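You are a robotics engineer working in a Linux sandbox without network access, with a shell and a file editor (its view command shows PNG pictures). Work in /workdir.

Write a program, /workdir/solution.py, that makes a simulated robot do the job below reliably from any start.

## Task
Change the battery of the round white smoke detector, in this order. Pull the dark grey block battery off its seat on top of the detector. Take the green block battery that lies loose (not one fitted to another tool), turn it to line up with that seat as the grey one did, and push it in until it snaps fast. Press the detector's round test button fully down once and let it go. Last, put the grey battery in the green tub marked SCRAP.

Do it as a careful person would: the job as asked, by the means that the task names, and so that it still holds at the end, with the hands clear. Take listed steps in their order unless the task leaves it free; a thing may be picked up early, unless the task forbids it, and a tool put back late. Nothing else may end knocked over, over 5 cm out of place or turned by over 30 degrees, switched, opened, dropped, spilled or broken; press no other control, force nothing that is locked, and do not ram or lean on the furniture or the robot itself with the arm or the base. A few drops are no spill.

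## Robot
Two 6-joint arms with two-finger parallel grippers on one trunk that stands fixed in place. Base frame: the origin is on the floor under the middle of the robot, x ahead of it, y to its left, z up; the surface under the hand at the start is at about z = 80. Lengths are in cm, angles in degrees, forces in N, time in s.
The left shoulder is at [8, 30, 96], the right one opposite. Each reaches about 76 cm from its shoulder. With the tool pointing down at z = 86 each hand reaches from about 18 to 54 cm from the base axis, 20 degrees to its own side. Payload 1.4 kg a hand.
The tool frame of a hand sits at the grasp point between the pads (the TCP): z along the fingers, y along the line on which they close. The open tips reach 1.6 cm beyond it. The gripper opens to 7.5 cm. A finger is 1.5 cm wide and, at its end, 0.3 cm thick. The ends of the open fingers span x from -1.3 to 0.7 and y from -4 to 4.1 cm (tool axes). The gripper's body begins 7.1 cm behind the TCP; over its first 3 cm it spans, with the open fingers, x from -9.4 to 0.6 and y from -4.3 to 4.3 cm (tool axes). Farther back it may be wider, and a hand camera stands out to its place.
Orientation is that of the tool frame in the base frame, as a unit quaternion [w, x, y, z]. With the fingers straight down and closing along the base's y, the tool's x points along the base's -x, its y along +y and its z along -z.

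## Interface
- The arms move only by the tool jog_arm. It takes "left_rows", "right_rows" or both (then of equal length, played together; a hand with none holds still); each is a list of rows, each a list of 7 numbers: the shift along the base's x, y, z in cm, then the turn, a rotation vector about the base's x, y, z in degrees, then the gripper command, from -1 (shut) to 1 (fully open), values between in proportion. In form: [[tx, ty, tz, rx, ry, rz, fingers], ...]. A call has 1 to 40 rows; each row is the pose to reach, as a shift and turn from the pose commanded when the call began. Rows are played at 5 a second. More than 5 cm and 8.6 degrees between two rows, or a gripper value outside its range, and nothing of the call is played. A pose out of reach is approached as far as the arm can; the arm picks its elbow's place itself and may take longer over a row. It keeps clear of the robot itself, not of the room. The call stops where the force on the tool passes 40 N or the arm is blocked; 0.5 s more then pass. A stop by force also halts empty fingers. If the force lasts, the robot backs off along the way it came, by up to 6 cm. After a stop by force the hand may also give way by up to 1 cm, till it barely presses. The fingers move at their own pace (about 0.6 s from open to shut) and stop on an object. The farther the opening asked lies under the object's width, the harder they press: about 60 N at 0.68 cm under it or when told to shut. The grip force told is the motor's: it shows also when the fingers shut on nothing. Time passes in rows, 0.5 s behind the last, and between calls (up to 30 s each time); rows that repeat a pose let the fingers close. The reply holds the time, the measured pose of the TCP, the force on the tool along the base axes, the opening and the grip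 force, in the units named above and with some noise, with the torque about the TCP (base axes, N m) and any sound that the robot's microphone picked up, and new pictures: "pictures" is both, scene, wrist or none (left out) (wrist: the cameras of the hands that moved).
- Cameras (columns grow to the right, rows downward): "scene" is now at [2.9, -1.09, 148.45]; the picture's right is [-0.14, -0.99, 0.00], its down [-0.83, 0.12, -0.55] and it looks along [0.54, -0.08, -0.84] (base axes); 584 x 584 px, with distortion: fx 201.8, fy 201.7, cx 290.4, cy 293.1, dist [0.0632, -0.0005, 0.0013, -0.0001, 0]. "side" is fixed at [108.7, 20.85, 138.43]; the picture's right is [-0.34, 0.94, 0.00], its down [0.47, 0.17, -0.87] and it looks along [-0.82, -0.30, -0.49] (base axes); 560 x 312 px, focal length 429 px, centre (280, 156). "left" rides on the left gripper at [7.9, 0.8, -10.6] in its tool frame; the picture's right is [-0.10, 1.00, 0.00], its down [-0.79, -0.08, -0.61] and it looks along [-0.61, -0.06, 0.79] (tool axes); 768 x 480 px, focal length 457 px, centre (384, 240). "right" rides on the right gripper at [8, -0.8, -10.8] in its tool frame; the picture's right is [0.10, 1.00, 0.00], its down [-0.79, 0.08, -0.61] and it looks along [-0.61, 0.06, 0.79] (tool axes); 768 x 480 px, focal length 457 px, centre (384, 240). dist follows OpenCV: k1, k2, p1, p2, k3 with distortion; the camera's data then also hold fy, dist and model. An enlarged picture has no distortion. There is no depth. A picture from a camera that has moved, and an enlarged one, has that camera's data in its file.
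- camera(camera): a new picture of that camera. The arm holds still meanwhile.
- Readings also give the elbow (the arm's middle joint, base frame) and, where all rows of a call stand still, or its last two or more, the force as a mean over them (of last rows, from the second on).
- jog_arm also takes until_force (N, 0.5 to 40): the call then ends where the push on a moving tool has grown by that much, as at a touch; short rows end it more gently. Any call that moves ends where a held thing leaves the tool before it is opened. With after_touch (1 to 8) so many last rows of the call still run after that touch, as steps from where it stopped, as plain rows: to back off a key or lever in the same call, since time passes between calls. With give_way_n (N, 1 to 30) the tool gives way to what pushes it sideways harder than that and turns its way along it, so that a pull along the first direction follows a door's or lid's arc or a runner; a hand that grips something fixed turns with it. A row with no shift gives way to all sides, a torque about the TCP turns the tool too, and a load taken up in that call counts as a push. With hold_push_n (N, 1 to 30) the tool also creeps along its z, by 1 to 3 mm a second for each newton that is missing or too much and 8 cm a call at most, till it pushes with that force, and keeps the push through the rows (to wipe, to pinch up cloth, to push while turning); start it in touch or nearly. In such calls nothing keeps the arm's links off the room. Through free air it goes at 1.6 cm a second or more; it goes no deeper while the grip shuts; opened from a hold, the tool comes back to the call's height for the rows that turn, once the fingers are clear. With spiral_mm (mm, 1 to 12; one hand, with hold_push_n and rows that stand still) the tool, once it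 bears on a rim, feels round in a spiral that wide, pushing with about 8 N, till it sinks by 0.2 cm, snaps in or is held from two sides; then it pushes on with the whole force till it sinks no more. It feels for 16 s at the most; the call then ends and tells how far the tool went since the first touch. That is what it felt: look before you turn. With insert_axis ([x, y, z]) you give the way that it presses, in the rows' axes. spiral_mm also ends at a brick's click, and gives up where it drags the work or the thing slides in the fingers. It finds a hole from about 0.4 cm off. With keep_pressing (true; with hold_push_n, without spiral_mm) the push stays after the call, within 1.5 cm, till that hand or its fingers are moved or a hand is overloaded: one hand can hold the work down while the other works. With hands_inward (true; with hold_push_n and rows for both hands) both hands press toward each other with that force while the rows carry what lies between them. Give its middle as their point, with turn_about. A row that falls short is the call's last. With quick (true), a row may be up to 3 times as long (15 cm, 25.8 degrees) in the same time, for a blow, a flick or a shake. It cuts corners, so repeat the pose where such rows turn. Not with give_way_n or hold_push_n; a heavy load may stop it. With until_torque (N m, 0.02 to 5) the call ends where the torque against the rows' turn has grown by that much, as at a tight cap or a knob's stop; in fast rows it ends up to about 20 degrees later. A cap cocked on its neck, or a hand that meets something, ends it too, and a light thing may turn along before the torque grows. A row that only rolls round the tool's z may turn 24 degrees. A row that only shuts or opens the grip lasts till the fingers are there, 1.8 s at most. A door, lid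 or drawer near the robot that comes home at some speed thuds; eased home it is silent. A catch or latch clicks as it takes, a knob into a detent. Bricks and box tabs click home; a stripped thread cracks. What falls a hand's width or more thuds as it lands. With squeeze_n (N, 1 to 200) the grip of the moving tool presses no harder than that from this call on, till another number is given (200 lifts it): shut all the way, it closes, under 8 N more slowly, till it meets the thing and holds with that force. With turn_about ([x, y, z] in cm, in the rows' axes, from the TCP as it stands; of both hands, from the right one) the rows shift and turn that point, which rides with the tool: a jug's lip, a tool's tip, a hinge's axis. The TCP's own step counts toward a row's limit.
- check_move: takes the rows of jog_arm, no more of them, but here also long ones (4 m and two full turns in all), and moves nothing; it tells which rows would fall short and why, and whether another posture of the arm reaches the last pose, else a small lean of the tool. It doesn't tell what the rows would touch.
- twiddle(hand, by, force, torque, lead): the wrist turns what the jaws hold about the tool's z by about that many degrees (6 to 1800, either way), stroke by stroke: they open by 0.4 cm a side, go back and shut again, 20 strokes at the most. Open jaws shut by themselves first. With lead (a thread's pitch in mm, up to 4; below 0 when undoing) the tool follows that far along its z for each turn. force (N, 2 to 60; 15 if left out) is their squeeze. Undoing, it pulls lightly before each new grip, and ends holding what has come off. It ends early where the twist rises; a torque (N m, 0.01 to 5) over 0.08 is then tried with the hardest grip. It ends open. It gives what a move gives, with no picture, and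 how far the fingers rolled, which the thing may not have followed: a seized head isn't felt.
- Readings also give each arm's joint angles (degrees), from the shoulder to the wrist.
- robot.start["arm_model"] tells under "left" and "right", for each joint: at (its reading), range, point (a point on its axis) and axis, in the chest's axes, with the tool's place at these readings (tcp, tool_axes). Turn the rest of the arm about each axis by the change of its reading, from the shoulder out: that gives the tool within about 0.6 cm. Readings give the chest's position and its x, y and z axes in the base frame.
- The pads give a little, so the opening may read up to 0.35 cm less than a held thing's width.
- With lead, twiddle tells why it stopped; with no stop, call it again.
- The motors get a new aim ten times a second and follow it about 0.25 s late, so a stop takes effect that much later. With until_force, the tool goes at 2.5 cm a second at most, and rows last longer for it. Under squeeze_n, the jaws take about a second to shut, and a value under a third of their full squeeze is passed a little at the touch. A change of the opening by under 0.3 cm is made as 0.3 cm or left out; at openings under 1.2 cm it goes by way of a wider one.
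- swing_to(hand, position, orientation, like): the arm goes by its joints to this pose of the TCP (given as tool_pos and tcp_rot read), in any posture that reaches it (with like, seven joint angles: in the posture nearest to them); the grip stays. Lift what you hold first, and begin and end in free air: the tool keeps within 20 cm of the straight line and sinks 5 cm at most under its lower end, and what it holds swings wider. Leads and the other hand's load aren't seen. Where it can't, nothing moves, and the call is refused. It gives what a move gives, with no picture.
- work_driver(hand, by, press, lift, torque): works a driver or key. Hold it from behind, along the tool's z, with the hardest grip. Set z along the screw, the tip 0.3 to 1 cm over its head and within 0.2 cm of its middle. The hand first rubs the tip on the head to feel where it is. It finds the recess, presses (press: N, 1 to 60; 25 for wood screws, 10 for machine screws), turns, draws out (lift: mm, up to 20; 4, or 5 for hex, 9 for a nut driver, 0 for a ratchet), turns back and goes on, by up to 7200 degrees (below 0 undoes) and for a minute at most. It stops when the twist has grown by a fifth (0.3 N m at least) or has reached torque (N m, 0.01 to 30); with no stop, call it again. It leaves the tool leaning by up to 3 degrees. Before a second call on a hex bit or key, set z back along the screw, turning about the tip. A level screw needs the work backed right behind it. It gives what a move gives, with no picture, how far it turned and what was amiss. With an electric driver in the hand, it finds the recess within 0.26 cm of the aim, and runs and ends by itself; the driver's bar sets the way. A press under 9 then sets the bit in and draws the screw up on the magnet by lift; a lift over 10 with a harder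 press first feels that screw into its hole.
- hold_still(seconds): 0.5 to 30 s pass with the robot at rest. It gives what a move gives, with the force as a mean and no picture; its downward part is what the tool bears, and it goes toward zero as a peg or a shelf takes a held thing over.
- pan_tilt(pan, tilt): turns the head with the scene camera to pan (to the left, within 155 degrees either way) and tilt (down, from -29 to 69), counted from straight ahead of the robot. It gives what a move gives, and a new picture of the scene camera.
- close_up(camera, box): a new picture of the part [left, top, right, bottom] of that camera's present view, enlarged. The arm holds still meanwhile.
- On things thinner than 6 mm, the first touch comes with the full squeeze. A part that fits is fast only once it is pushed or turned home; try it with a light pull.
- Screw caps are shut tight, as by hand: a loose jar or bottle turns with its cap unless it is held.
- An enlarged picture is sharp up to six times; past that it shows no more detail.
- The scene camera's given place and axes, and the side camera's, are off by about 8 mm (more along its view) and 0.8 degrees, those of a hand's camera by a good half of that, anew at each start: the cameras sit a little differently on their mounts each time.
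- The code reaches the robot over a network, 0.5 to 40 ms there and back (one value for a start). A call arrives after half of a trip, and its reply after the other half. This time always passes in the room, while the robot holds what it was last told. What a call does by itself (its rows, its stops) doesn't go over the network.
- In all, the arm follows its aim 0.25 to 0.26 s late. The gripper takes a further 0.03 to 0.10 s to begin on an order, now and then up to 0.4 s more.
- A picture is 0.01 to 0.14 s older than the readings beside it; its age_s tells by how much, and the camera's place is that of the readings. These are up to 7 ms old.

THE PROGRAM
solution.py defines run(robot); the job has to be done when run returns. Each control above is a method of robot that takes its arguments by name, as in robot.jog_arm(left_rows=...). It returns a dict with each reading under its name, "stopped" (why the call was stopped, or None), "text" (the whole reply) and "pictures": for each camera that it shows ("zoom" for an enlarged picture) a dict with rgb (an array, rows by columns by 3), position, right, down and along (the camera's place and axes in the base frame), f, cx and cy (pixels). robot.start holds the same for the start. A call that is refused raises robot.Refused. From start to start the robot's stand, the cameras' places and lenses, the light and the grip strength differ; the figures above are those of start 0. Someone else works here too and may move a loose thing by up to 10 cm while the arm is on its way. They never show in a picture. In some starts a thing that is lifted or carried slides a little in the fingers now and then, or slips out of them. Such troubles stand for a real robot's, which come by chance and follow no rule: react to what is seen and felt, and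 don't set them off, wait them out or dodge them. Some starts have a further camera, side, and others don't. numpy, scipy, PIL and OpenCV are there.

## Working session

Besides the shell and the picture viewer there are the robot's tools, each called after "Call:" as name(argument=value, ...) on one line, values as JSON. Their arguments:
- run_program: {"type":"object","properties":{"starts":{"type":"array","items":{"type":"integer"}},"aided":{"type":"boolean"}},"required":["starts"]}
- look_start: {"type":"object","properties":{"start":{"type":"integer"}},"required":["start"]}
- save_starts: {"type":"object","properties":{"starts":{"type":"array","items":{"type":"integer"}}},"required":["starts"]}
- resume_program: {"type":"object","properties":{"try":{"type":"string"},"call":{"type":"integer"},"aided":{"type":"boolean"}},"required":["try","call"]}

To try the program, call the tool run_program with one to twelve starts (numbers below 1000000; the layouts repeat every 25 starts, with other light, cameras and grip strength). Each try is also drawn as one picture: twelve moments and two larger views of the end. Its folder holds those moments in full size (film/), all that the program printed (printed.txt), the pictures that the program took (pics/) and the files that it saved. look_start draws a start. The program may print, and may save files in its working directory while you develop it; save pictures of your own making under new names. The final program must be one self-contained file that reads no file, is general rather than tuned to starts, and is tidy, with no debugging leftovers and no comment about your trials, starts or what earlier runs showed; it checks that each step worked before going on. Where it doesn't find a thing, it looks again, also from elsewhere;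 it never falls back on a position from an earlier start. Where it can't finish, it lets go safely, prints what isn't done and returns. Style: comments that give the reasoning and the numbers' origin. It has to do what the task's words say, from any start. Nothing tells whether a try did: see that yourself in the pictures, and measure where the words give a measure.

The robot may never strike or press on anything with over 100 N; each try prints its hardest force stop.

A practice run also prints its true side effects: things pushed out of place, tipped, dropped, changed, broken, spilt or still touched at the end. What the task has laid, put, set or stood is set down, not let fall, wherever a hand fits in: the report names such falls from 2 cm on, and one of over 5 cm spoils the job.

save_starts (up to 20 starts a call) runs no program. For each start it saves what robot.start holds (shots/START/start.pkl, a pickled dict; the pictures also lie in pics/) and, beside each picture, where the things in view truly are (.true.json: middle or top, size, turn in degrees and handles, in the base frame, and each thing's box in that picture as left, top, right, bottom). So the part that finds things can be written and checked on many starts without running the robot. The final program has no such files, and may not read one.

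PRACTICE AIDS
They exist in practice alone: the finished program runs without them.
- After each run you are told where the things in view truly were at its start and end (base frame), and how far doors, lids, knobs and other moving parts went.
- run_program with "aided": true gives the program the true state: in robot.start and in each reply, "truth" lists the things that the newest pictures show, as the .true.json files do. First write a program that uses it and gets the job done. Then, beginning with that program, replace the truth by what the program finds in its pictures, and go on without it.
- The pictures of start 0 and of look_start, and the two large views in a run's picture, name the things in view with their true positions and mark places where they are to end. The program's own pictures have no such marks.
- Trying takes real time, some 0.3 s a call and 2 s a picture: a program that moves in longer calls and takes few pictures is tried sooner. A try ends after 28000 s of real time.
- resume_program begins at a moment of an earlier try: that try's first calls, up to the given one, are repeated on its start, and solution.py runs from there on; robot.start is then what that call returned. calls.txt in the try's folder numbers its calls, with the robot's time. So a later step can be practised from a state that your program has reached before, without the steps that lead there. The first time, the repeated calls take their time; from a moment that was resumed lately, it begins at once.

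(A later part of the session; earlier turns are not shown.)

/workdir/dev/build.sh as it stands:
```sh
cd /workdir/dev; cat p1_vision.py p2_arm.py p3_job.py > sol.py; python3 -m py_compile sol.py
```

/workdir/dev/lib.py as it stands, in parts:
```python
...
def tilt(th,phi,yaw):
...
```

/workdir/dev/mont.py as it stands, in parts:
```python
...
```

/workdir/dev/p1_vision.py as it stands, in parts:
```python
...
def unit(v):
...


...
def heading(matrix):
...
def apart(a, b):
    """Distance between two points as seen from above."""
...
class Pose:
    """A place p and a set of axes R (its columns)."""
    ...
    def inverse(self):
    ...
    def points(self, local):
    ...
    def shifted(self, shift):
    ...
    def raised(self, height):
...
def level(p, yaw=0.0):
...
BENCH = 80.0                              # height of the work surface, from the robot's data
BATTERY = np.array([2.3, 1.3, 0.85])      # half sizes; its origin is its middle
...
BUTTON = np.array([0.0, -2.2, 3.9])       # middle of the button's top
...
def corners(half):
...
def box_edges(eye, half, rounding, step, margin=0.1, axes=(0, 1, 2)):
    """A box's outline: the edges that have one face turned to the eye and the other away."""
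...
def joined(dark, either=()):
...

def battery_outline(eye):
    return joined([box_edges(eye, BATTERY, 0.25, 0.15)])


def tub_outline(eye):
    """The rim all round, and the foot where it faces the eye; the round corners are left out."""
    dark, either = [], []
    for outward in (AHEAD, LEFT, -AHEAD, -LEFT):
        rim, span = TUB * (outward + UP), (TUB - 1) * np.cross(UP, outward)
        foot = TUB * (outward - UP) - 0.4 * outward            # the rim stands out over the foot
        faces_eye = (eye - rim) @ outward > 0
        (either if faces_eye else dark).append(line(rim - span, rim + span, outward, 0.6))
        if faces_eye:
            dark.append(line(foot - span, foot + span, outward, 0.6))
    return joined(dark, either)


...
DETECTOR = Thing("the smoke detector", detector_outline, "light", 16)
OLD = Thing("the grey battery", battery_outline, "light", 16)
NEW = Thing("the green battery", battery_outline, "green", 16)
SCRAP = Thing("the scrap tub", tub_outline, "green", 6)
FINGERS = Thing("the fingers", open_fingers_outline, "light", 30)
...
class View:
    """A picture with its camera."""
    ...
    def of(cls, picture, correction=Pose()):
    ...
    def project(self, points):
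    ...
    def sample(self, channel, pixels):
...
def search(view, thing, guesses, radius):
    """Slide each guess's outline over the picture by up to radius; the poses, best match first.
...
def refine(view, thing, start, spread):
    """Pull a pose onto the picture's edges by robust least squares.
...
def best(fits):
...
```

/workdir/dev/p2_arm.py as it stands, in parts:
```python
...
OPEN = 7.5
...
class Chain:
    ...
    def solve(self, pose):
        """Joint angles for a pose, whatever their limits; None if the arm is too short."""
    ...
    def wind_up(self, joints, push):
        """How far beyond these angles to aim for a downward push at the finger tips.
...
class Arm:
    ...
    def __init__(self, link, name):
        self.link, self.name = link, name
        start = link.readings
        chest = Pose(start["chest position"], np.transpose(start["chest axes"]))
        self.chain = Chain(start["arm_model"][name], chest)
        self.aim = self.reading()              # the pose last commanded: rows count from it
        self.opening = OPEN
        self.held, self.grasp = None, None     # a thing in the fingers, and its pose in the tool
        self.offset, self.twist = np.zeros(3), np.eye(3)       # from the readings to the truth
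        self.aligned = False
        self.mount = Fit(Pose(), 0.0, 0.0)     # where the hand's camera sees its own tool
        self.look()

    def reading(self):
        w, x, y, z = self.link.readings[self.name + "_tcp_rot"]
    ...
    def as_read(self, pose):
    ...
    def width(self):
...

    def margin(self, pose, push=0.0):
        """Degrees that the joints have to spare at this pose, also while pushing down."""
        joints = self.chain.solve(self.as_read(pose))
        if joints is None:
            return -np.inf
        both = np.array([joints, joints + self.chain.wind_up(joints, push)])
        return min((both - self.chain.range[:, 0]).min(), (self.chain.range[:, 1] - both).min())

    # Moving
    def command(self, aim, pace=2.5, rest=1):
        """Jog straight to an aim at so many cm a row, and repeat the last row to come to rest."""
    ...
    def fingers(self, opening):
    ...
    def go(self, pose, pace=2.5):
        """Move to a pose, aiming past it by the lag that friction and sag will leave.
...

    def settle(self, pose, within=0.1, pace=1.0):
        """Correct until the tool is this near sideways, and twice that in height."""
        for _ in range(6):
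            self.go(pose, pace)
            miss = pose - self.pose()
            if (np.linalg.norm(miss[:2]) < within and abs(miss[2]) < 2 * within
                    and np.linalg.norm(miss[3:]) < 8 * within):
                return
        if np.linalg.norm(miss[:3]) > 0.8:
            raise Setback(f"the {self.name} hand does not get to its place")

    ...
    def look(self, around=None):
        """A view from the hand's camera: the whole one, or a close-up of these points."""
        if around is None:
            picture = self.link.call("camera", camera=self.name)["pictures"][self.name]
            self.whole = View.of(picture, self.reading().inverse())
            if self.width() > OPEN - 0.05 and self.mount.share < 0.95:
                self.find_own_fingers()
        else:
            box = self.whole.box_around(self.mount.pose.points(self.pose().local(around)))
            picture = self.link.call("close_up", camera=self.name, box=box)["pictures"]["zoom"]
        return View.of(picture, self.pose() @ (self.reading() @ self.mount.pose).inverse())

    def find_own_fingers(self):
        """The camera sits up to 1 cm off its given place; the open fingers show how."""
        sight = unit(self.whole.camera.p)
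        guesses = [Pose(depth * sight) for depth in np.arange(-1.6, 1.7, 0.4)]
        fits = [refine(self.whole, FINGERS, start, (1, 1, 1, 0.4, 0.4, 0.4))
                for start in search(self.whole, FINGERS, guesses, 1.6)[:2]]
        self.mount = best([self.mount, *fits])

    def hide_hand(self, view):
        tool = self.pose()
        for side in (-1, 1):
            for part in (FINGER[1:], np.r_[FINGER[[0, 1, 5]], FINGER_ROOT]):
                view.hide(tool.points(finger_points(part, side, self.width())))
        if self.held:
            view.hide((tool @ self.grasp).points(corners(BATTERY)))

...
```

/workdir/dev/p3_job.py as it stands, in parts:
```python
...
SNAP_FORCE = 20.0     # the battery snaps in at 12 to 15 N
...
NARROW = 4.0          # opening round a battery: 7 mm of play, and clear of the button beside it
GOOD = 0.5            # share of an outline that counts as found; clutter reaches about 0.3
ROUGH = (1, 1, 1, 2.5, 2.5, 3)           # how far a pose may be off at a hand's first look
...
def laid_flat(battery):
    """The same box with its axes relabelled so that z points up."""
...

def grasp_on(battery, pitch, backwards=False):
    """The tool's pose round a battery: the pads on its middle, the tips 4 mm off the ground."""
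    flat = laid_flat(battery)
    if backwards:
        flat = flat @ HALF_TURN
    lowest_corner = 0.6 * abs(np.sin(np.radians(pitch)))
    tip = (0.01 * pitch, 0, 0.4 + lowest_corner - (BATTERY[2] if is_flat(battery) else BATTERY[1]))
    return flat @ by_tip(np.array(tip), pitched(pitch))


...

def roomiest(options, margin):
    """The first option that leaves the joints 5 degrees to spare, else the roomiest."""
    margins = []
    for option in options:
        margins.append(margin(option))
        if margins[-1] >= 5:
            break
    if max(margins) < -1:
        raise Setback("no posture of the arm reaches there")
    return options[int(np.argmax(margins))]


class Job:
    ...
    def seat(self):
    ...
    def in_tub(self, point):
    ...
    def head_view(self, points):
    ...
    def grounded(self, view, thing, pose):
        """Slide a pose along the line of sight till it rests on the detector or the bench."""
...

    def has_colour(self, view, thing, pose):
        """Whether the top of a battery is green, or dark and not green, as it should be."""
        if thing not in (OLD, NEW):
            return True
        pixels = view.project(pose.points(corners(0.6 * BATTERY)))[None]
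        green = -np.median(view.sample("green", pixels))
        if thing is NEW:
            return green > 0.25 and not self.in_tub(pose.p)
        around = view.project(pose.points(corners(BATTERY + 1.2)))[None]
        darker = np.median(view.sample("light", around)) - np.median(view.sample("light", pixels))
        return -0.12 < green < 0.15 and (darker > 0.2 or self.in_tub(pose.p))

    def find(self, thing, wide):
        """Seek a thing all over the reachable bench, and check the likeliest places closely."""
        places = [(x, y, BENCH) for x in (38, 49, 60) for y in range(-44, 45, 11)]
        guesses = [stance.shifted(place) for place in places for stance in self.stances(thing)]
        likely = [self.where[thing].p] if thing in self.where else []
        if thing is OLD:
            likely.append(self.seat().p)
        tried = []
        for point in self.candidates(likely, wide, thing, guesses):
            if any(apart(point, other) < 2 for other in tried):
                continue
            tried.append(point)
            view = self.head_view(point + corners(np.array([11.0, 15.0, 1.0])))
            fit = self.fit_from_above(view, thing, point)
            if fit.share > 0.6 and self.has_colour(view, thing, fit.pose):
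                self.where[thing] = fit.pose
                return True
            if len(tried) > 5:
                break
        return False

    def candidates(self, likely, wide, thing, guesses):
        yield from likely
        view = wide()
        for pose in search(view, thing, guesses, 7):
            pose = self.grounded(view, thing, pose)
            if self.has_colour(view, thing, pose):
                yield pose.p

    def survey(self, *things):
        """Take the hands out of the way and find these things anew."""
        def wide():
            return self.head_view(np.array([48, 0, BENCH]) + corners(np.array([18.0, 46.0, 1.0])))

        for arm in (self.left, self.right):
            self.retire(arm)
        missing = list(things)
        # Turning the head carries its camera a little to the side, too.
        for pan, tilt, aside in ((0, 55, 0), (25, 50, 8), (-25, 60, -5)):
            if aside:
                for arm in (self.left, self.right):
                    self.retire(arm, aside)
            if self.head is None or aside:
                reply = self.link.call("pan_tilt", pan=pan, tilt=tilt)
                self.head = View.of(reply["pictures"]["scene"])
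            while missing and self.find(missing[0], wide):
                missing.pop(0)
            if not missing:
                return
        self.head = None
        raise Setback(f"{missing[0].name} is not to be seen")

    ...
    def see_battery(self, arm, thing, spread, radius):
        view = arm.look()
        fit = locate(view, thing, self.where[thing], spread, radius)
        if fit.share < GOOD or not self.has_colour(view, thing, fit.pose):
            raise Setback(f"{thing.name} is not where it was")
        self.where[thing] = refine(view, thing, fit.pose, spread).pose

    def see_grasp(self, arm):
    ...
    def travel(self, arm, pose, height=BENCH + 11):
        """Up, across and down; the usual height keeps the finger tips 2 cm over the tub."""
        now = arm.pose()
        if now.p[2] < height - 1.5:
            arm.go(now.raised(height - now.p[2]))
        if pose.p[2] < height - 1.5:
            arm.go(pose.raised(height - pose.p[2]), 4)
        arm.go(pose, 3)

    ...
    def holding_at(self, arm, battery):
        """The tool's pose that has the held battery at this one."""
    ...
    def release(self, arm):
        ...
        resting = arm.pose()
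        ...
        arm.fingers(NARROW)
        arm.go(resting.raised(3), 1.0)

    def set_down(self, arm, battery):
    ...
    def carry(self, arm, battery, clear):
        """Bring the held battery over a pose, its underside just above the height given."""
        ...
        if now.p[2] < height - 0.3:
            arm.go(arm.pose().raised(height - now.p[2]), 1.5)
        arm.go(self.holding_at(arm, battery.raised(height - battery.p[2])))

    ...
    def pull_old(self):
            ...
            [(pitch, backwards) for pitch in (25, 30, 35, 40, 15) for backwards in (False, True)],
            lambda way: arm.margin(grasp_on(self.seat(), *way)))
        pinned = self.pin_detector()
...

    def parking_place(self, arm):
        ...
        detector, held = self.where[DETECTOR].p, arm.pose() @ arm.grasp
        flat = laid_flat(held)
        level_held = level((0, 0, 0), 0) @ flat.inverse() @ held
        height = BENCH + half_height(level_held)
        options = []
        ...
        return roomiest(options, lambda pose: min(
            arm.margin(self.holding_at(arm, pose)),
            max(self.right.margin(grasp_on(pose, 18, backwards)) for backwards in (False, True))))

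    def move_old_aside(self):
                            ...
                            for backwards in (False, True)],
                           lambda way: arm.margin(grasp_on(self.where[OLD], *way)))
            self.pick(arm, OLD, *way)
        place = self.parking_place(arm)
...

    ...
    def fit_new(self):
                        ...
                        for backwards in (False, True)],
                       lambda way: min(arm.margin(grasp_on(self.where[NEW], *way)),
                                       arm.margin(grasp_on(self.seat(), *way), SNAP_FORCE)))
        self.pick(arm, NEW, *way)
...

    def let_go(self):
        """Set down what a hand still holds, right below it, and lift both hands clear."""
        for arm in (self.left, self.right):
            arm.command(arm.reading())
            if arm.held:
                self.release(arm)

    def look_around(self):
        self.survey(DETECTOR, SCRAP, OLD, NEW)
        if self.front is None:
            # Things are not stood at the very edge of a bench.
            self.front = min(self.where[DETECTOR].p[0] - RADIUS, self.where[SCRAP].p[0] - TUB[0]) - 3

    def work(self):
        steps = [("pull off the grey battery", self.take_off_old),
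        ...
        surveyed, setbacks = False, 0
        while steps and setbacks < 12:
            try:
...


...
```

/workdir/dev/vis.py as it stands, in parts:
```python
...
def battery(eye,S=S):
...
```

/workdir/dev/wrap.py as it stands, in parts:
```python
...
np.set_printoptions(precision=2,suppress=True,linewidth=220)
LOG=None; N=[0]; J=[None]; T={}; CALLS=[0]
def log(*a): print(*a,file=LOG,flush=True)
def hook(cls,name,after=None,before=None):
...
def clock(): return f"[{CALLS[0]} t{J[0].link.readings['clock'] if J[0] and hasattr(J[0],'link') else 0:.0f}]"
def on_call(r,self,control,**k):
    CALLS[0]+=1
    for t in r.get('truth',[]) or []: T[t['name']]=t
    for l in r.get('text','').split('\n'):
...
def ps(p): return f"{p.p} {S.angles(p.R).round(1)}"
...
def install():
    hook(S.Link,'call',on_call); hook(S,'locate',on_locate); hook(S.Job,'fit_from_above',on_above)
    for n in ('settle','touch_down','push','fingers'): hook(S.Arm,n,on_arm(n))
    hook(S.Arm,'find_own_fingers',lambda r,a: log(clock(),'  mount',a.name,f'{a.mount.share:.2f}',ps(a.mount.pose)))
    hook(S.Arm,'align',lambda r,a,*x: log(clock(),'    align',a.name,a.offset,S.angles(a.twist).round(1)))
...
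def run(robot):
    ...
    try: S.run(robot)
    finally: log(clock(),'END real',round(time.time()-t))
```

```bash
cd /workdir; head -62 runs/019_start1/log.txt | cut -c1-220; tail -1 runs/019_start1/log.txt
```

```text
[1 t0]   mount left 1.00 [ 0.05  0.09 -0.16] [ 0.3  0.1 -0.3]
[2 t0]   mount right 0.71 [ 1.04 -0.01 -0.71] [-0.2  1.6 -0.4]
[2 t0] let_go []
[4 t2] survey ['the smoke detector', 'the scrap tub', 'the grey battery', 'the green battery']
[11 t9]   above smoke detector 0.85 [49.35 -1.15 80.  ] [ 0.   0.  -0.3] | true [50.0, 0.0, 81.5] y0.0 t0 o001
[13 t9]   above scrap tub 0.82 [ 51.31 -28.78  83.5 ] [ 0.   0.  -0.7] | true [52.0, -28.0, 83.5] y-90.0 t0 o002
[14 t9]   above grey battery 1.00 [49.41  0.87 83.85] [ 0.   0.  -0.8] | true [50.0, 2.0, 83.9] y0.0 t0 o003
[16 t9]   above green battery 0.53 [49.39 11.64 80.85] [ 0.   0.  -2.9] | true [50.0, 13.0, 80.8] y0.0 t0 o004
[17 t9]   above green battery 0.67 [ 32.31 -33.51  80.85] [  0.    0.  -83.4] | true [50.0, 13.0, 80.8] y0.0 t0 o005
[17 t9] pull_old []
[17 t9] pin_detector []
[20 t17]   mount right 0.88 [ 1.08 -0.01 -0.75] [ 0.1  0.8 -0.6]
[20 t17]   locate smoke detector 0.82/0.86 [50.25  0.83 80.66] [ 2.1 -1.7  0.5] d [ 0.9  2.   0.7  2.1 -1.8  0.7] | true [50.0, 0.0, 81.5] y0.0 t0 o006
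[20 t17]     align right [-0.71 -1.59 -0.26] [-2.1  1.8 -0.7]
[23 t21]   locate smoke detector 0.74/0.66 [49.23 -1.52 80.47] [-0.1 -0.6 -0.3] d [-0.1 -0.4  0.5 -0.1 -0.6 -0. ] | true [50.0, 0.0, 81.5] y0.0 t0 o007
[23 t21]     align right [-0.64 -1.59 -0.7 ] [-2.   2.4 -0.7]
[24 t23]    settle r [0.15] [45.6  -3.02 84.86] err [ 0.01  0.03 -0.05 -0.01  0.2   0.1 ] F [0.5, 0.5, 1.8] w 0.0
[27 t26]    touch_down r [] [45.8  -2.92 84.35] err [ 0.21  0.13  0.04  0.67 -1.01 -0.05] F [-2.1, -0.4, 3.7] w 0.0
[28 t29]    push r [18.0] [45.54 -3.08 83.72] err [-0.26 -0.16 -0.63 -0.91  0.73 -0.2 ] F [-0.4, 1.6, 16.4] w 0.0
[31 t33]   locate smoke detector 0.80/0.95 [49.95 -0.73 80.1 ] [-1.7  0.3 -0.9] d [ 0.7  0.8  0.1 -1.7  0.4 -0.6] | true [50.1, 0.0, 81.5] y0.0 t0 o008
[31 t33]     align left [-0.79 -1.14 -0.1 ] [ 1.7 -0.4  0.6]
[31 t33] pick ['left', 'the grey battery', 25, False]
[35 t38]    settle l [0.2, 1.5] [48.86  0.39 87.54] err [ 0.02 -0.09  0.17 -0.43 -0.33 -0.12] F [5.9, -4.2, 0.7] w 3.99
[36 t38]   locate grey battery 0.88/1.00 [49.43  0.79 84.07] [-0.   2.4 -0.3] d [ 0.2  0.3  0.1 -0.   2.4 -0. ] | true [50.1, 2.0, 83.9] y0.0 t0 o009
[37 t40]    settle l [0.12] [48.99  0.79 85.56] err [-0.07 -0.    0.23 -0.09 -0.2   0.17] F [-4.9, 2.3, 0.1] w 3.99
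[38 t41]    fingers l [0.0] [49.03  0.75 85.58] err  F [0.1, 0.3, 1.4] w 2.49
[39 t42]    push l [np.int64(-4)] [49.05  0.69 85.72] err [ 0.02 -0.06  0.14 -0.14 -0.11  0.09] F [1.1, -1.9, -2.8] w 2.49
[40 t44] heard: pop
[40 t44]    push l [np.int64(-6)] [50.16 -0.04 87.29] err [ 1.13 -0.79  1.71 -2.14 -3.26  0.08] F [2.3, -3.1, -0.8] w 2.49
[42 t48]    push r [0] [45.79 -2.88 84.57] err [-0.01  0.04  0.22  0.12 -0.    0.27] F [-4.0, -1.8, -0.6] w 0.0
[45 t54] move_old_aside []
[45 t54] carry ['left', '[ 46.24 -11.52  80.85] [-0.   0.  -0.7]', np.float64(83.9)]
[45 t54] >> setback: the left arm does not reach that far
[45 t54] let_go []
[46 t54] release ['left']
[48 t57]    fingers l [4.0] [48.95  0.6  87.86] err  F [2.2, -1.6, 0.7] w 3.99
[50 t59] survey ['the smoke detector', 'the scrap tub', 'the grey battery', 'the green battery']
[52 t63]   above smoke detector 0.87 [49.42 -1.14 80.  ] [ 0.   0.  -0.6] | true [50.1, 0.0, 81.5] y0.0 t0 o010
[53 t63]   above scrap tub 0.87 [ 51.32 -28.79  83.5 ] [ 0.   0.  -0.9] | true [52.0, -28.0, 83.5] y-90.0 t0 o011
[54 t63]   above grey battery 1.00 [49.59  0.89 83.85] [ 0.   0.  -0.9] | true [50.1, 2.0, 84.1] y0.0 t0 o012
[55 t63]   above green battery 0.70 [ 32.41 -33.51  80.85] [  0.    0.  -89.4] | true [50.0, 13.0, 80.8] y0.0 t0 o013
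[55 t63] pull_old []
[55 t63] pin_detector []
[58 t68]   mount right 0.91 [ 1.1  -0.03 -0.79] [ 0.   1.1 -0.5]
[58 t68]   locate smoke detector 0.85/0.90 [49.41 -1.05 79.58] [ 0.   0.3 -0.6] d [-0.   0.1 -0.4  0.   0.3  0. ] | true [50.1, 0.0, 81.5] y0.0 t0 o014
[58 t68]     align right [-0.69 -1.59 -0.3 ] [-2.1  2.2 -0.7]
[61 t72]   locate smoke detector 0.76/0.67 [49.32 -1.44 80.39] [-0.2 -0.3 -0.8] d [-0.1 -0.4  0.4 -0.2 -0.3 -0.2] | true [50.1, 0.0, 81.5] y0.0 t0 o015
[61 t72]     align right [-0.65 -1.61 -0.68] [-1.9  2.6 -0.7]
[62 t74]    settle r [0.15] [45.7  -2.91 84.82] err [ 0.05  0.04 -0.09 -0.08  0.15  0.13] F [-0.5, -0.1, 1.7] w 0.0
[65 t76]    touch_down r [] [45.89 -2.73 84.37] err [ 0.24  0.22  0.06  0.91 -0.85 -0.03] F [-0.3, -0.2, 2.7] w 0.0
[66 t79]    push r [18.0] [45.66 -2.94 83.76] err [-0.23 -0.21 -0.61 -1.07  0.85 -0.41] F [-0.7, 0.6, 15.9] w 0.0
[69 t83]   locate smoke detector 0.84/0.92 [49.47 -1.27 80.06] [ 0.1 -0.1 -0.8] d [ 0.2  0.2  0.1  0.1 -0.1  0.1] | true [50.2, 0.1, 81.5] y-1.0 t0 o016
[69 t83]     align left [-0.77 -1.13 -0.15] [ 1.6 -0.2  0.6]
[69 t83] pick ['left', 'the grey battery', 25, False]
[70 t85]    settle l [0.2, 1.5] [49.    0.75 87.37] err [-0.08  0.02 -0.01  0.13 -0.05  0.1 ] F [-9.3, 5.6, -1.3] w 3.99
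[71 t85]   locate grey battery 0.91/1.00 [49.45  0.92 84.07] [ 1.7  0.1 -0.7] d [-0.   0.2  0.1  1.7  0.1  0. ] | true [50.2, 2.1, 84.1] y-1.0 t0 o017
[71 t85] >> setback: the grey battery is not where it was
[71 t85] let_go []
[73 t88] survey ['the smoke detector', 'the scrap tub', 'the grey battery', 'the green battery']
[78 t98]   above smoke detector 0.86 [49.52 -1.05 80.  ] [ 0.   0.  -1.1] | true [50.2, 0.1, 81.5] y-1.0 t0 o018
[79 t98]   above scrap tub 0.85 [ 51.31 -28.79  83.5 ] [ 0.   0.  -0.7] | true [52.0, -28.0, 83.5] y-90.0 t0 o019
[80 t98]   above grey battery 1.00 [49.69  0.99 83.85] [ 0.   0.  -1.9] | true [50.2, 2.1, 84.1] y-1.0 t0 o020
[375 t489] END real 1301
```

```bash
cd /workdir/runs/019_start1; ls pics | grep png | head -20 | tr '\n' ' '; cp pics/$(ls pics | grep zoom.png | head -1) /tmp/w.png; cd /workdir; python3 dev/mont.py view/m.png 3 584 /tmp/w.png runs/019_start1/o00{4,5}.jpg; python3 dev/mont.py view/m2.png 3 584 runs/019_start1/o00{6,7,9}.jpg; python3 -c "
import cv2,numpy as np; cv2.imwrite('view/m.png',np.vstack([cv2.imread('view/m.png'),cv2.imread('view/m2.png')]))"
```

```text
000_left.png 000_right.png 000_scene.png 000_side.png 001_left.png 002_right.png 010_scene.png 011_zoom.png 012_zoom.png 013_zoom.png 014_zoom.png 015_zoom.png 016_zoom.png 017_zoom.png 018_zoom.png 022_right.png 025_right.png 035_left.png 041_left.png 061_zoom.png 
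```

View /workdir/view/m.png

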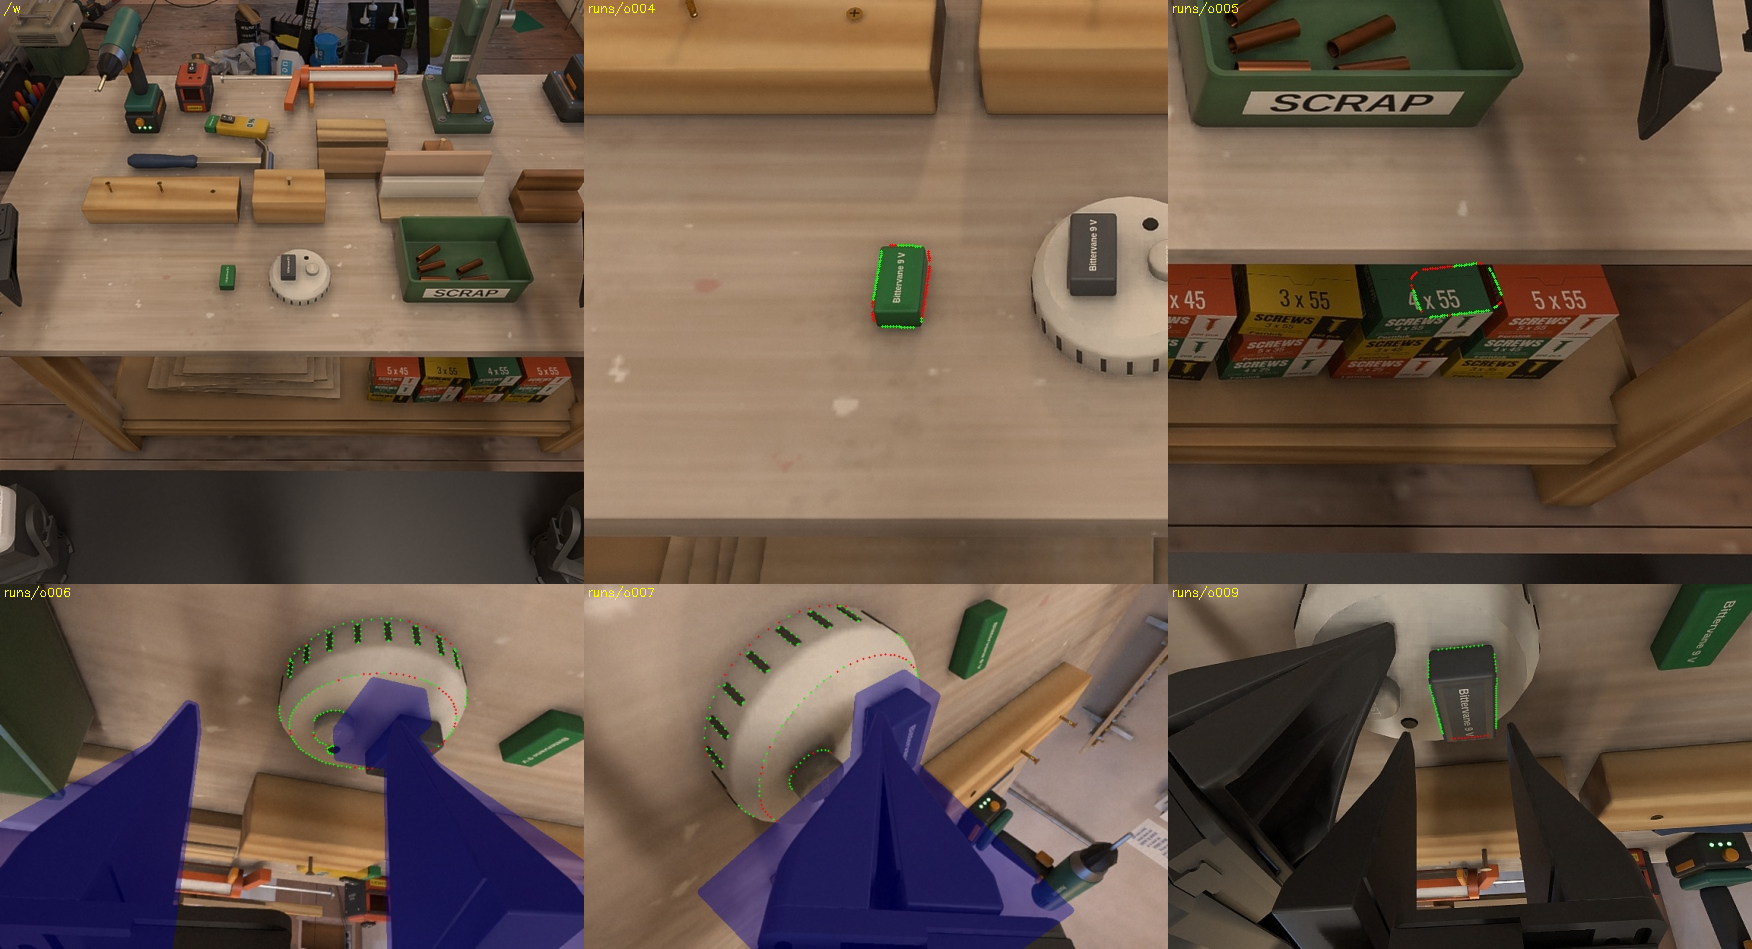

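```bash
cd /workdir/dev; cat > ed.py <<'E'
def sub(fn,*pairs):
    s=open('/workdir/dev/'+fn).read()
    for a,b in zip(pairs[::2],pairs[1::2]):
        if isinstance(a,tuple):
            i=s.index(a[0]); j=s.index(a[1],i); s=s[:i]+b+s[j:]
        else:
            assert s.count(a)==1,(s.count(a),a); s=s.replace(a,b)
    open('/workdir/dev/'+fn,'w').write(s)
E
python3 - <<'E'
from ed import sub
sub('p1_vision.py',
'''def tub_outline''','''def green_outline(eye):
    """A face seen at under 12 degrees mirrors the bench and loses its green: leave it out."""
    edges = box_edges(eye, BATTERY, 0.25, 0.15)
    faces = np.abs(eye) > BATTERY
    grazed = faces & (np.abs(eye) - BATTERY < 0.21 * np.linalg.norm(eye))
    on_face = edges[:, 0] * np.sign(eye) > BATTERY - 0.3
    on_good_face = np.any(on_face & faces & ~grazed, 1)
    return joined([edges[on_good_face | ~np.any(on_face & grazed, 1)]])


def tub_outline''',
'def battery_outline','def grey_outline','"the grey battery", battery_outline','"the grey battery", grey_outline','"the green battery", battery_outline','"the green battery", green_outline')
sub('p2_arm.py',
'''        self.look()

''','''        self.whole = None                      # that camera's whole view, in the tool's axes
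        self.take_in(start["pictures"][name])

''',
'''            self.whole = View.of(picture, self.reading().inverse())
            if self.width() > OPEN - 0.05 and self.mount.share < 0.95:
                self.find_own_fingers()
''','''            self.take_in(picture)
''',
('    def find_own_fingers','    def hide_hand'),'''    def take_in(self, picture):
        """The camera sits up to 1 cm off its given place; the open fingers show how."""
        self.whole = View.of(picture, self.reading().inverse())
        if self.width() > OPEN - 0.05 and self.mount.share < 0.95:
            sight = unit(self.whole.camera.p)
            guesses = [Pose(depth * sight) for depth in np.arange(-1.6, 1.7, 0.4)]
            fits = [refine(self.whole, FINGERS, start, (1, 1, 1, 0.4, 0.4, 0.4))
                    for start in search(self.whole, FINGERS, guesses, 1.6)[:2]]
            self.mount = best([self.mount, *fits])

''',
'''    def settle(''','''    def via(self, pose, pace=2.5):
        """Go by a waypoint, drawn in toward the shoulder as far as the arm's reach demands."""
        inward = unit((self.chain.chest.points(self.chain.points[0]) - pose.p) * [1, 1, 0])
        nearer = (pose.shifted(step * inward) for step in range(12))
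        self.go(next((near for near in nearer if self.margin(near) > 0), pose), pace)

    def settle(''',
'''    def margin(self, pose, push=0.0):
        """Degrees that the joints have to spare at this pose, also while pushing down."""
        joints = self.chain.solve(self.as_read(pose))
        if joints is None:
            return -np.inf
        both = np.array([joints, joints + self.chain.wind_up(joints, push)])
        return min((both - self.chain.range[:, 0]).min(), (self.chain.range[:, 1] - both).min())
''','''    def margin(self, pose, push=0.0, lift=0.0):
        """Degrees that the joints have to spare here, also when pushing down or lifted."""
        joints, lifted = (self.chain.solve(self.as_read(pose.raised(up))) for up in (0, lift))
        if joints is None or lifted is None:
            return -np.inf
        used = np.array([joints, joints + self.chain.wind_up(joints, push), lifted])
        return min((used - self.chain.range[:, 0]).min(), (self.chain.range[:, 1] - used).min())
''')
sub('p3_job.py',
('    def has_colour','    def find('),'''    def stands_out(self, view, thing, pose):
        """Whether a battery has its colour, and differs from most of what lies around it."""
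        if thing not in (OLD, NEW):
            return True
        outside = corners(BATTERY + [1.0, 1.0, 0.0])
        outside = np.r_[outside, outside * [0, 1, 1], outside * [1, 0, 1]]
        around = view.sample(thing.channel, view.project(pose.points(outside))[None])
        contrast = np.percentile(around, 30) - tone(view, thing.channel, pose)
        if self.in_tub(pose.p):                # its floor is dark and green
            return thing is OLD and has_colour(view, thing, pose)
        return has_colour(view, thing, pose) and contrast > 0.2

''',
'if fit.share > 0.6 and self.has_colour(','if fit.share > 0.6 and self.stands_out(',
'            if self.has_colour(view, thing, pose):','            if self.stands_out(view, thing, pose):',
'not self.has_colour(view, thing, fit.pose):','not has_colour(view, thing, fit.pose):',
'        self.where[thing] = refine(view, thing, fit.pose, spread).pose\n','''        seen = refine(view, thing, fit.pose, spread).pose
        # Glare on its top can cost a battery its far edge, and so a few degrees of tilt.
        self.where[thing] = min((levelled(seen), seen), key=lambda pose: np.linalg.norm(
            (pose - seen)[3:]) if pose is not seen else 6)
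''',
'def roomiest(','''def tone(view, channel, battery):
    """A channel's value on a battery, away from its edges and the print along its middle."""
    return np.median(view.sample(channel, view.project(battery.points(corners(0.55 * BATTERY)))[None]))


def has_colour(view, thing, battery):
    """The green battery reads 0.4 to 0.8 in greenness, the grey one about 0, copper under -0.2."""
    green = -tone(view, "green", battery)
    return green > 0.25 if thing is NEW else -0.12 < green < 0.15


def roomiest(''',
'def grasp_on(','''def levelled(battery):
    flat = laid_flat(battery)
    return level(battery.p, heading(flat.R)) @ flat.inverse() @ battery


def grasp_on(''',
'''        def wide():
            return self.head_view(np.array([48, 0, BENCH]) + corners(np.array([18.0, 46.0, 1.0])))

''','',
'''            while missing and self.find(missing[0], wide):
''','''            wide = self.head_view(corners(np.array([16.0, 42.0, 1.0])) + (48, 0, BENCH))
            while missing and self.find(missing[0], wide):
''',
'''        view = wide()
        for pose in search(view, thing, guesses, 7):
            pose = self.grounded(view, thing, pose)
            if self.stands_out(view, thing, pose):''','''        for pose in search(wide, thing, guesses, 7):
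            pose = self.grounded(wide, thing, pose)
            if self.stands_out(wide, thing, pose):''',
'arm.go(now.raised(height - now.p[2]))','arm.via(now.raised(height - now.p[2]))',
'arm.go(pose.raised(height - pose.p[2]), 4)','arm.via(pose.raised(height - pose.p[2]), 4)',
'arm.go(resting.raised(3), 1.0)','arm.via(resting.raised(3), 1.0)',
'arm.go(arm.pose().raised(height - now.p[2]), 1.5)','arm.via(arm.pose().raised(height - now.p[2]), 1.5)',
'''        flat = laid_flat(held)
        level_held = level((0, 0, 0), 0) @ flat.inverse() @ held
''','''        flat = laid_flat(held)
        level_held = flat.inverse() @ held
''',
'arm.margin(self.holding_at(arm, pose)),','arm.margin(self.holding_at(arm, pose), lift=5),',
'grasp_on(pose, 18, backwards))','grasp_on(pose, 18, backwards), lift=5)',
'''                           lambda way: arm.margin(grasp_on(self.where[OLD], *way)))
            self.pick''','''                           lambda way: arm.margin(grasp_on(self.where[OLD], *way), lift=5))
            self.pick''',
'''                       lambda way: arm.margin(grasp_on(self.where[OLD], *way)))
        self.pick''','''                       lambda way: arm.margin(grasp_on(self.where[OLD], *way), lift=5))
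        self.pick''',
'arm.margin(grasp_on(self.seat(), *way)))','arm.margin(grasp_on(self.seat(), *way), lift=3))',
'arm.margin(grasp_on(self.where[NEW], *way)),','arm.margin(grasp_on(self.where[NEW], *way), lift=5),',
'*way), SNAP_FORCE)))','*way), SNAP_FORCE, 2)))',
('    def let_go','    def look_around'),'''    def let_go(self):
        """Take any push off, and put a held battery back where it came from."""
        for arm in (self.left, self.right):
            arm.command(arm.reading())
        for arm in (self.left, self.right):
            if arm.held:
                source = self.where[arm.held]
                if apart(source.p, (arm.pose() @ arm.grasp).p) > 1.5:
                    self.carry(arm, source, BENCH + BUTTON[2])
                self.set_down(arm, source)
            elif arm.opening == 0 and arm.width() > 1:
                arm.fingers(max(NARROW, min(arm.width() + 1, OPEN)))

''',
'setbacks < 12','setbacks < SETBACKS',
'GOOD = 0.5 ','SETBACKS = 12\nGOOD = 0.5 ')
sub('wrap.py',"hook(S.Arm,'find_own_fingers',lambda r,a: log(clock(),'  mount',a.name,f'{a.mount.share:.2f}',ps(a.mount.pose)))","hook(S.Arm,'take_in',lambda r,a,p: a.width()>7.4 and log(clock(),'  mount',a.name,f'{a.mount.share:.2f}',ps(a.mount.pose)))",
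"    hook(S.Link,'call',on_call);","    hook(S.Link,'call',on_call,lambda *a,**k: TM.__setitem__('t',time.time()));",
"    CALLS[0]+=1\n","    CALLS[0]+=1; TM[control]=TM.get(control,0)+time.time()-TM['t']; TM['n'+control]=TM.get('n'+control,0)+1\n",
"LOG=None;","TM={}; LOG=None;",
"round(time.time()-t))","round(time.time()-t),{k:round(v) for k,v in TM.items() if k!='t'})")
E
sh build.sh; cat > ../solution.py <<'E'
import sys; sys.path.insert(0,'/workdir/dev')
from wrap import run, S
S.SETBACKS=2
E
```

```text
(no output)
```

Call:
run_program(starts=[1], aided=true)

```text
start 1: the program ran to its end; ended at 160 s after 135 calls; force stops 0; side effects: none; picture: runs/020_start1/film.png
truly, at the start (base frame, cm): smoke detector middle [50.0, 0.0, 81.5], turned 0.0 degrees; smoke detector test button middle [50.0, -2.2, 83.4], slid to -0.0 (shut 0.0, open 0.4); grey block battery middle [50.0, 2.0, 83.9], turned 0.0 degrees; green offcut tub middle [52.0, -28.0, 83.5], turned -90.0 degrees; pipe offcut middle [49.2, -31.0, 81.1], turned -81.0 degrees; pipe offcut middle [49.2, -24.0, 81.1], turned -90.0 degrees; pipe offcut middle [52.2, -30.9, 81.1], turned -63.0 degrees; pipe offcut middle [52.2, -23.9, 81.1], turned -72.0 degrees; pipe offcut middle [55.2, -23.9, 81.1], turned -54.0 degrees; green block battery middle [50.0, 13.0, 80.8], turned 0.0 degrees; fixing batten middle [68.0, 27.0, 82.2], turned -90.0 degrees; skirting sample middle [67.5, -26.0, 85.9], turned -90.0 degrees; oak moulding middle [67.0, -49.0, 84.0], turned -90.0 degrees; stud offcut middle [68.0, 2.0, 83.1], turned -90.0 degrees; dowel joint block middle [81.0, -30.0, 82.0], turned -90.0 degrees; claw hammer middle [80.8, 21.3, 81.6], turned -90.0 degrees
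truly, at the end (base frame, cm): smoke detector middle [49.0, 0.8, 81.5], turned -1.0 degrees; smoke detector test button middle [49.0, -1.4, 83.4], slid to -0.0 (shut 0.0, open 0.4); grey block battery middle [56.8, -32.2, 82.2], turned -3.0 degrees; green offcut tub middle [53.5, -28.2, 83.5], turned -87.0 degrees; pipe offcut middle [57.7, -31.0, 81.1], turned -60.0 degrees; pipe offcut middle [58.7, -28.1, 81.1], turned -70.0 degrees; pipe offcut middle [56.1, -23.9, 81.2], turned -87.0 degrees; oak moulding middle [67.0, -49.0, 84.0], turned -90.0 degrees; pipe offcut middle [57.7, -22.8, 81.1], turned -87.0 degrees; pipe offcut middle [59.2, -23.2, 81.1], turned -87.0 degrees; skirting sample middle [67.5, -26.0, 85.9], turned -90.0 degrees; fixing batten middle [68.0, 27.0, 82.2], turned -90.0 degrees
truly, parts that move: smoke detector test button slides from 0 (shut) to 4 (open) mm: -0 at the start, -0 to 4 on the way, -0 at the end; left screw head turns from 0 (shut) to 360 (open) degrees: -0 at the start, -0 to -0 on the way, -0 at the end; middle screw head turns from 0 (shut) to 360 (open) degrees: -0 at the start, -0 to -0 on the way, -0 at the end; sunk screw head turns from 0 (shut) to 360 (open) degrees: -0 at the start, -0 to -0 on the way, -0 at the end; middle screw slides from 0 (shut) to 22 (open) mm: -0 at the start, -0 to -0 on the way, -0 at the end; proud nail slides from 0 (shut) to 16 (open) mm: 0 at the start, 0 to 0 on the way, 0 at the end; left screw slides from 0 (shut) to 22 (open) mm: -0 at the start, -0 to -0 on the way, -0 at the end; fluted dowel slides from 0 (shut) to 25 (open) mm: 0 at the start, 0 to 0 on the way, 0 at the end
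done: pull off the grey battery
done: snap in the green battery
done: press the test button
done: put the grey battery in the tub
```

```bash
cd /workdir; d=$(ls -d runs/*_start1 | tail -1); grep -v -e align -e mount $d/log.txt | sed -n '3,7p;22,200p' | cut -c1-200
```

```text
[9 t9]   above smoke detector 0.87 [49.37 -1.15 80.  ] [ 0.   0.  -0.3] | true [50.0, 0.0, 81.5] y0.0 t0 o001
[10 t9]   above scrap tub 0.81 [ 51.31 -28.78  83.5 ] [ 0.   0.  -0.6] | true [52.0, -28.0, 83.5] y-90.0 t0 o002
[11 t9]   above grey battery 0.99 [49.43  0.86 83.85] [ 0.   0.  -0.4] | true [50.0, 2.0, 83.9] y0.0 t0 o003
[12 t9]   above green battery 1.00 [49.37 11.62 80.85] [0.  0.  0.4] | true [50.0, 13.0, 80.8] y0.0 t0 o004
[12 t9] pull_old []
[39 t47]    push l [np.int64(-6)] [50.45 -0.13 87.18] err [ 1.29 -0.88  2.05 -2.36 -3.54  0.02] F [8.1, -5.2, 0.1] w 2.52
[41 t51]    push r [0] [45.8  -2.94 84.47] err [ 0.01  0.07  0.15  0.07 -0.3   0.13] F [-2.5, -0.5, -0.3] w 0.0
[44 t57] move_old_aside []
[44 t57] carry ['left', '[ 44.3  -10.61  80.85] [-0.  -0.  -0.4]', np.float64(83.9)]
[46 t59]   locate grey battery 0.62/1.00 [ 44.14 -10.74  85.42] [-2.3 -1.2 -7.5] d [-0.1 -0.2 -0.1 -2.5 -1.6 -7. ] | true [44.9, -9.0, 85.1] y0.0 t1 o009
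[47 t61]    settle l [0.15] [ 43.99 -10.38  82.28] err [ 0.05  0.08 -0.22  0.18  0.19 -0.22] F [-5.0, 5.7, 0.4] w 2.52
[50 t64]    touch_down l [] [ 44.01 -10.45  82.27] err [ 0.07  0.01  0.37 -0.26 -0.56  0.35] F [0.9, 0.2, 2.6] w 2.52
[50 t64] release ['left']
[52 t67]    fingers l [4.0] [ 44.1  -10.36  82.32] err  F [0.4, -0.2, -0.2] w 4.02
[53 t68] >> done: pull off the grey battery
[53 t68] fit_new []
[53 t68] pick ['left', 'the green battery', 25, False]
[57 t73]   locate green battery 1.00/1.00 [49.73 11.85 80.7 ] [ 0.7 -2.1 -0.1] d [ 0.4  0.2 -0.1  0.7 -2.1 -0.5] | true [50.0, 13.0, 80.8] y0.0 t0 o010
[58 t74]    settle l [0.2, 1.5] [49.3  11.77 84.08] err [-0.01 -0.07 -0.07  0.06  0.05  0.05] F [-0.4, -0.3, 1.5] w 3.99
[59 t74]   locate green battery 1.00/1.00 [49.73 11.88 80.72] [ 0.7 -2.  -0.1] d [ 0.   0.   0.   0.7 -2.   0. ] | true [50.0, 13.0, 80.8] y0.0 t0 o011
[60 t76]    settle l [0.12] [49.33 11.89 82.  ] err [ 0.05  0.    0.02  0.06  0.05 -0.03] F [0.1, -1.1, 2.1] w 3.99
[61 t77]    fingers l [0.0] [49.27 11.99 81.8 ] err  F [1.5, -1.0, 1.7] w 2.52
[61 t77] carry ['left', '[49.32  0.39 83.95] [ 0.   0.  -0.4]', 83.4]
[64 t81]   locate green battery 0.81/1.00 [49.24  0.29 85.96] [ 0.1 -1.3 -0.4] d [-0.   0.   0.3  0.7 -0.9  0.1] | true [49.8, 1.7, 85.8] y0.0 t1 o012
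[65 t81]   locate smoke detector 0.88/0.59 [49.38 -1.39 80.18] [ 0.2 -0.4  0.3] d [ 0.1  0.2  0.2  0.2 -0.4  0.7] | true [50.0, 0.0, 81.5] y0.0 t0 o013
[65 t81]   MISS [-0.06 -0.32  1.8  -0.57 -1.26 -1.37]
[66 t82]    settle l [0.1, 0.5] [49.04  0.56 85.49] err [ 0.   -0.04 -0.02  0.01 -0.07 -0.3 ] F [-2.9, 2.1, -0.2] w 2.52
[67 t82]   locate green battery 0.86/1.00 [49.36  0.57 84.55] [ 0.8 -0.2  0.5] d [ 0.  -0.   0.   0.7 -0.1  0.5] | true [49.7, 1.8, 84.6] y0.0 t1 o014
[68 t82]   locate smoke detector 0.89/0.65 [49.54 -1.2  79.98] [-0.  -0.1  0.5] d [ 0.2  0.2 -0.  -0.  -0.1  0.3] | true [50.0, 0.0, 81.5] y0.0 t0 o015
[68 t82]   MISS [-0.14 -0.26  0.6   0.1  -0.14 -0.52]
[73 t88]    settle l [0.07, 0.5] [49.17  0.75 85.31] err [-0.01 -0.06 -0.05 -0.16 -0.04  0.13] F [5.3, -3.2, 0.4] w 2.52
[75 t90]   locate green battery 0.91/1.00 [49.5   0.82 84.02] [-0.1  0.2  0.6] d [-0.   0.  -0.   0.   0.2  0.2] | true [49.9, 2.0, 84.1] y1.0 t1 o016
[76 t90]   locate smoke detector 0.91/0.69 [49.42 -1.19 79.99] [-0.  -0.   1.3] d [-0.1  0.  -0.  -0.  -0.   0.8] | true [49.9, 0.0, 81.5] y1.0 t0 o017
[76 t90]   MISS [ 0.14 -0.    0.07 -0.04  0.04 -0.67]
[77 t93] heard: snap
[77 t93]    push l [20.0] [48.77  0.86 84.39] err [-0.4   0.04 -0.59  0.38  0.81 -0.17] F [-2.9, 0.6, 18.0] w 2.52
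[78 t96]    push l [1] [49.07  0.81 84.84] err [-0.1  -0.01 -0.14  0.   -0.25  0.  ] F [-1.7, 1.4, 0.4] w 2.52
[78 t96] release ['left']
[80 t99]    fingers l [4.0] [49.07  0.73 84.79] err  F [5.6, -3.2, 2.4] w 4.02
[81 t100] >> done: snap in the green battery
[81 t100] press_button []
[83 t101]   locate smoke detector 0.88/0.68 [49.29 -1.27 80.04] [-0.1  0.2  1. ] d [-0.1 -0.1  0.  -0.1  0.2 -0.2] | true [49.9, 0.1, 81.5] y1.0 t0 o018
[84 t103]    settle l [0.2] [49.07 -3.54 87.34] err [-0.07 -0.07  0.29 -0.11 -0.4   0.18] F [-6.6, 5.5, -0.6] w 0.0
[87 t107]    settle l [0.1] [49.07 -3.45 86.07] err [-0.07  0.02  0.12  0.02  0.08  0.1 ] F [-3.6, 3.7, -1.3] w 0.0
[89 t110] heard: click
[89 t110]    push l [10.0] [48.93 -3.54 85.04] err [-0.23 -0.03 -0.47  0.02  0.36 -0.12] F [-0.4, 1.1, 8.7] w 0.0
[90 t112] >> done: press the test button
[90 t112] scrap_old []
[92 t117] pick ['right', 'the grey battery', 18, False]
[95 t120]   locate grey battery 1.00/1.00 [ 44.48 -10.    80.32] [0.1 0.1 6.9] d [ 0.1  0.6 -0.9  0.3  0.7  7. ] | true [45.1, -8.7, 80.8] y7.0 t0 o019
[96 t122]    settle r [0.2, 1.5] [ 44.16 -10.03  83.73] err [-0.03  0.   -0.   -0.39 -0.04  0.09] F [1.8, 0.0, 0.6] w 3.96
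[97 t122]   locate grey battery 0.98/1.00 [44.44 -9.7  80.37] [ 0.9 -0.6  7.2] d [-0.1  0.3  0.1  0.9 -0.5  0.3] | true [45.1, -8.7, 80.8] y7.0 t0 o020
[98 t123]    settle r [0.12] [44.09 -9.69 81.51] err [-0.07  0.04 -0.07  0.25  0.23  0.28] F [0.1, 0.6, 1.6] w 3.96
[99 t125]    fingers r [0.0] [44.12 -9.68 81.49] err  F [1.4, 0.6, 3.0] w 2.52
[99 t125] carry ['right', '[ 51.8  -30.28  83.5 ] [-0.  -0.  -0.6]', np.float64(87.7)]
[102 t130]   locate grey battery 0.49/1.00 [ 51.92 -31.47  89.79] [-1.4  8.7 -0.1] d [ 0.4 -1.4  0.3 -1.4  8.5  0.5] | true [51.9, -28.2, 89.9] y0.0 t1 o021
[103 t130]   locate scrap tub 0.91/0.34 [ 52.48 -29.39  83.36] [-6.1  1.5 -0.3] d [ 1.2 -0.6 -0.1 -6.1  1.5  0.3] | true [52.0, -28.0, 83.5] y-90.0 t0 o022
[104 t131]    settle r [0.3, 2] [ 55.78 -34.09  90.21] err [-0.1   0.07  0.04  0.35  0.39 -0.3 ] F [-9.8, 0.7, -2.4] w 2.49
[108 t136]    settle r [0.15, 1.5] [ 55.81 -34.25  84.56] err [-0.07 -0.09 -0.11 -0.13  0.17 -0.25] F [7.3, -0.4, -1.3] w 2.49
[114 t142]    settle r [0.15] [ 56.32 -34.14  83.26] err [ 0.44  0.02  0.49  0.18 -1.13  0.05] F [0.1, 0.4, 7.4] w 2.49
[117 t145]    touch_down r [] [ 56.5  -33.98  83.19] err [ 0.62  0.18  1.02  0.38 -1.47  0.2 ] F [1.6, 0.2, 11.9] w 2.49
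[117 t145] release ['right']
[119 t149]    fingers r [4.0] [ 56.52 -33.87  83.49] err  F [0.7, -0.8, 1.3] w 3.99
[120 t150] survey ['the scrap tub', 'the grey battery']
[124 t154]   above scrap tub 0.91 [ 52.73 -28.98  83.5 ] [0.  0.  2.3] | true [53.5, -28.2, 83.5] y-87.0 t0 o023
[125 t154]   above grey battery 0.57 [ 57.   -32.78  81.3 ] [90.  -2.9 -2.9] | true [56.8, -32.2, 82.2] y-3.0 t24 o024
[126 t154]   above grey battery 1.00 [48.46  1.63 83.85] [ 0.   0.  -1.8] | true [56.8, -32.2, 82.2] y-3.0 t24 o025
[127 t154]   above grey battery 0.64 [ 32.45 -33.61  80.85] [ -0.   -0.  -90.3] | true [56.8, -32.2, 82.2] y-3.0 t24 o026
[128 t154]   above grey battery 0.58 [ 46.36 -29.36  81.3 ] [ 69.9 -68.3 -68.3] | true [56.8, -32.2, 82.2] y-3.0 t24 o027
[129 t154]   above grey battery 0.41 [ 46.24 -27.24  81.3 ] [ 70.3 -67.6 -67.6] | true [56.8, -32.2, 82.2] y-3.0 t24 o028
[130 t154]   above grey battery 0.70 [ 47.79 -38.94  81.3 ] [ 85.5 -33.3 -33.3] | true [56.8, -32.2, 82.2] y-3.0 t24 o029
[135 t160]   above grey battery 0.60 [ 58.19 -32.82  81.3 ] [89.9 -5.8 -5.8] | true [56.8, -32.2, 82.2] y-3.0 t24 o030
[135 t160] >> done: put the grey battery in the tub
[135 t160] END real 465 {'jog_arm': 387, 'njog_arm': 100, 'pan_tilt': 9, 'npan_tilt': 2, 'close_up': 43, 'nclose_up': 23, 'camera': 16, 'ncamera': 10}
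```

```bash
cd /workdir; ls runs/020_start1/film | tr '\n' ' '; python3 dev/mont.py view/m.png 3 584 runs/020_start1/o0{21,22,23}.jpg
```

```text
00_0s.png 01_9s.png 02_28s.png 03_40s.png 04_57s.png 05_68s.png 06_86s.png 07_99s.png 08_119s.png 09_134s.png 10_159s.png 11_160s.png 
```

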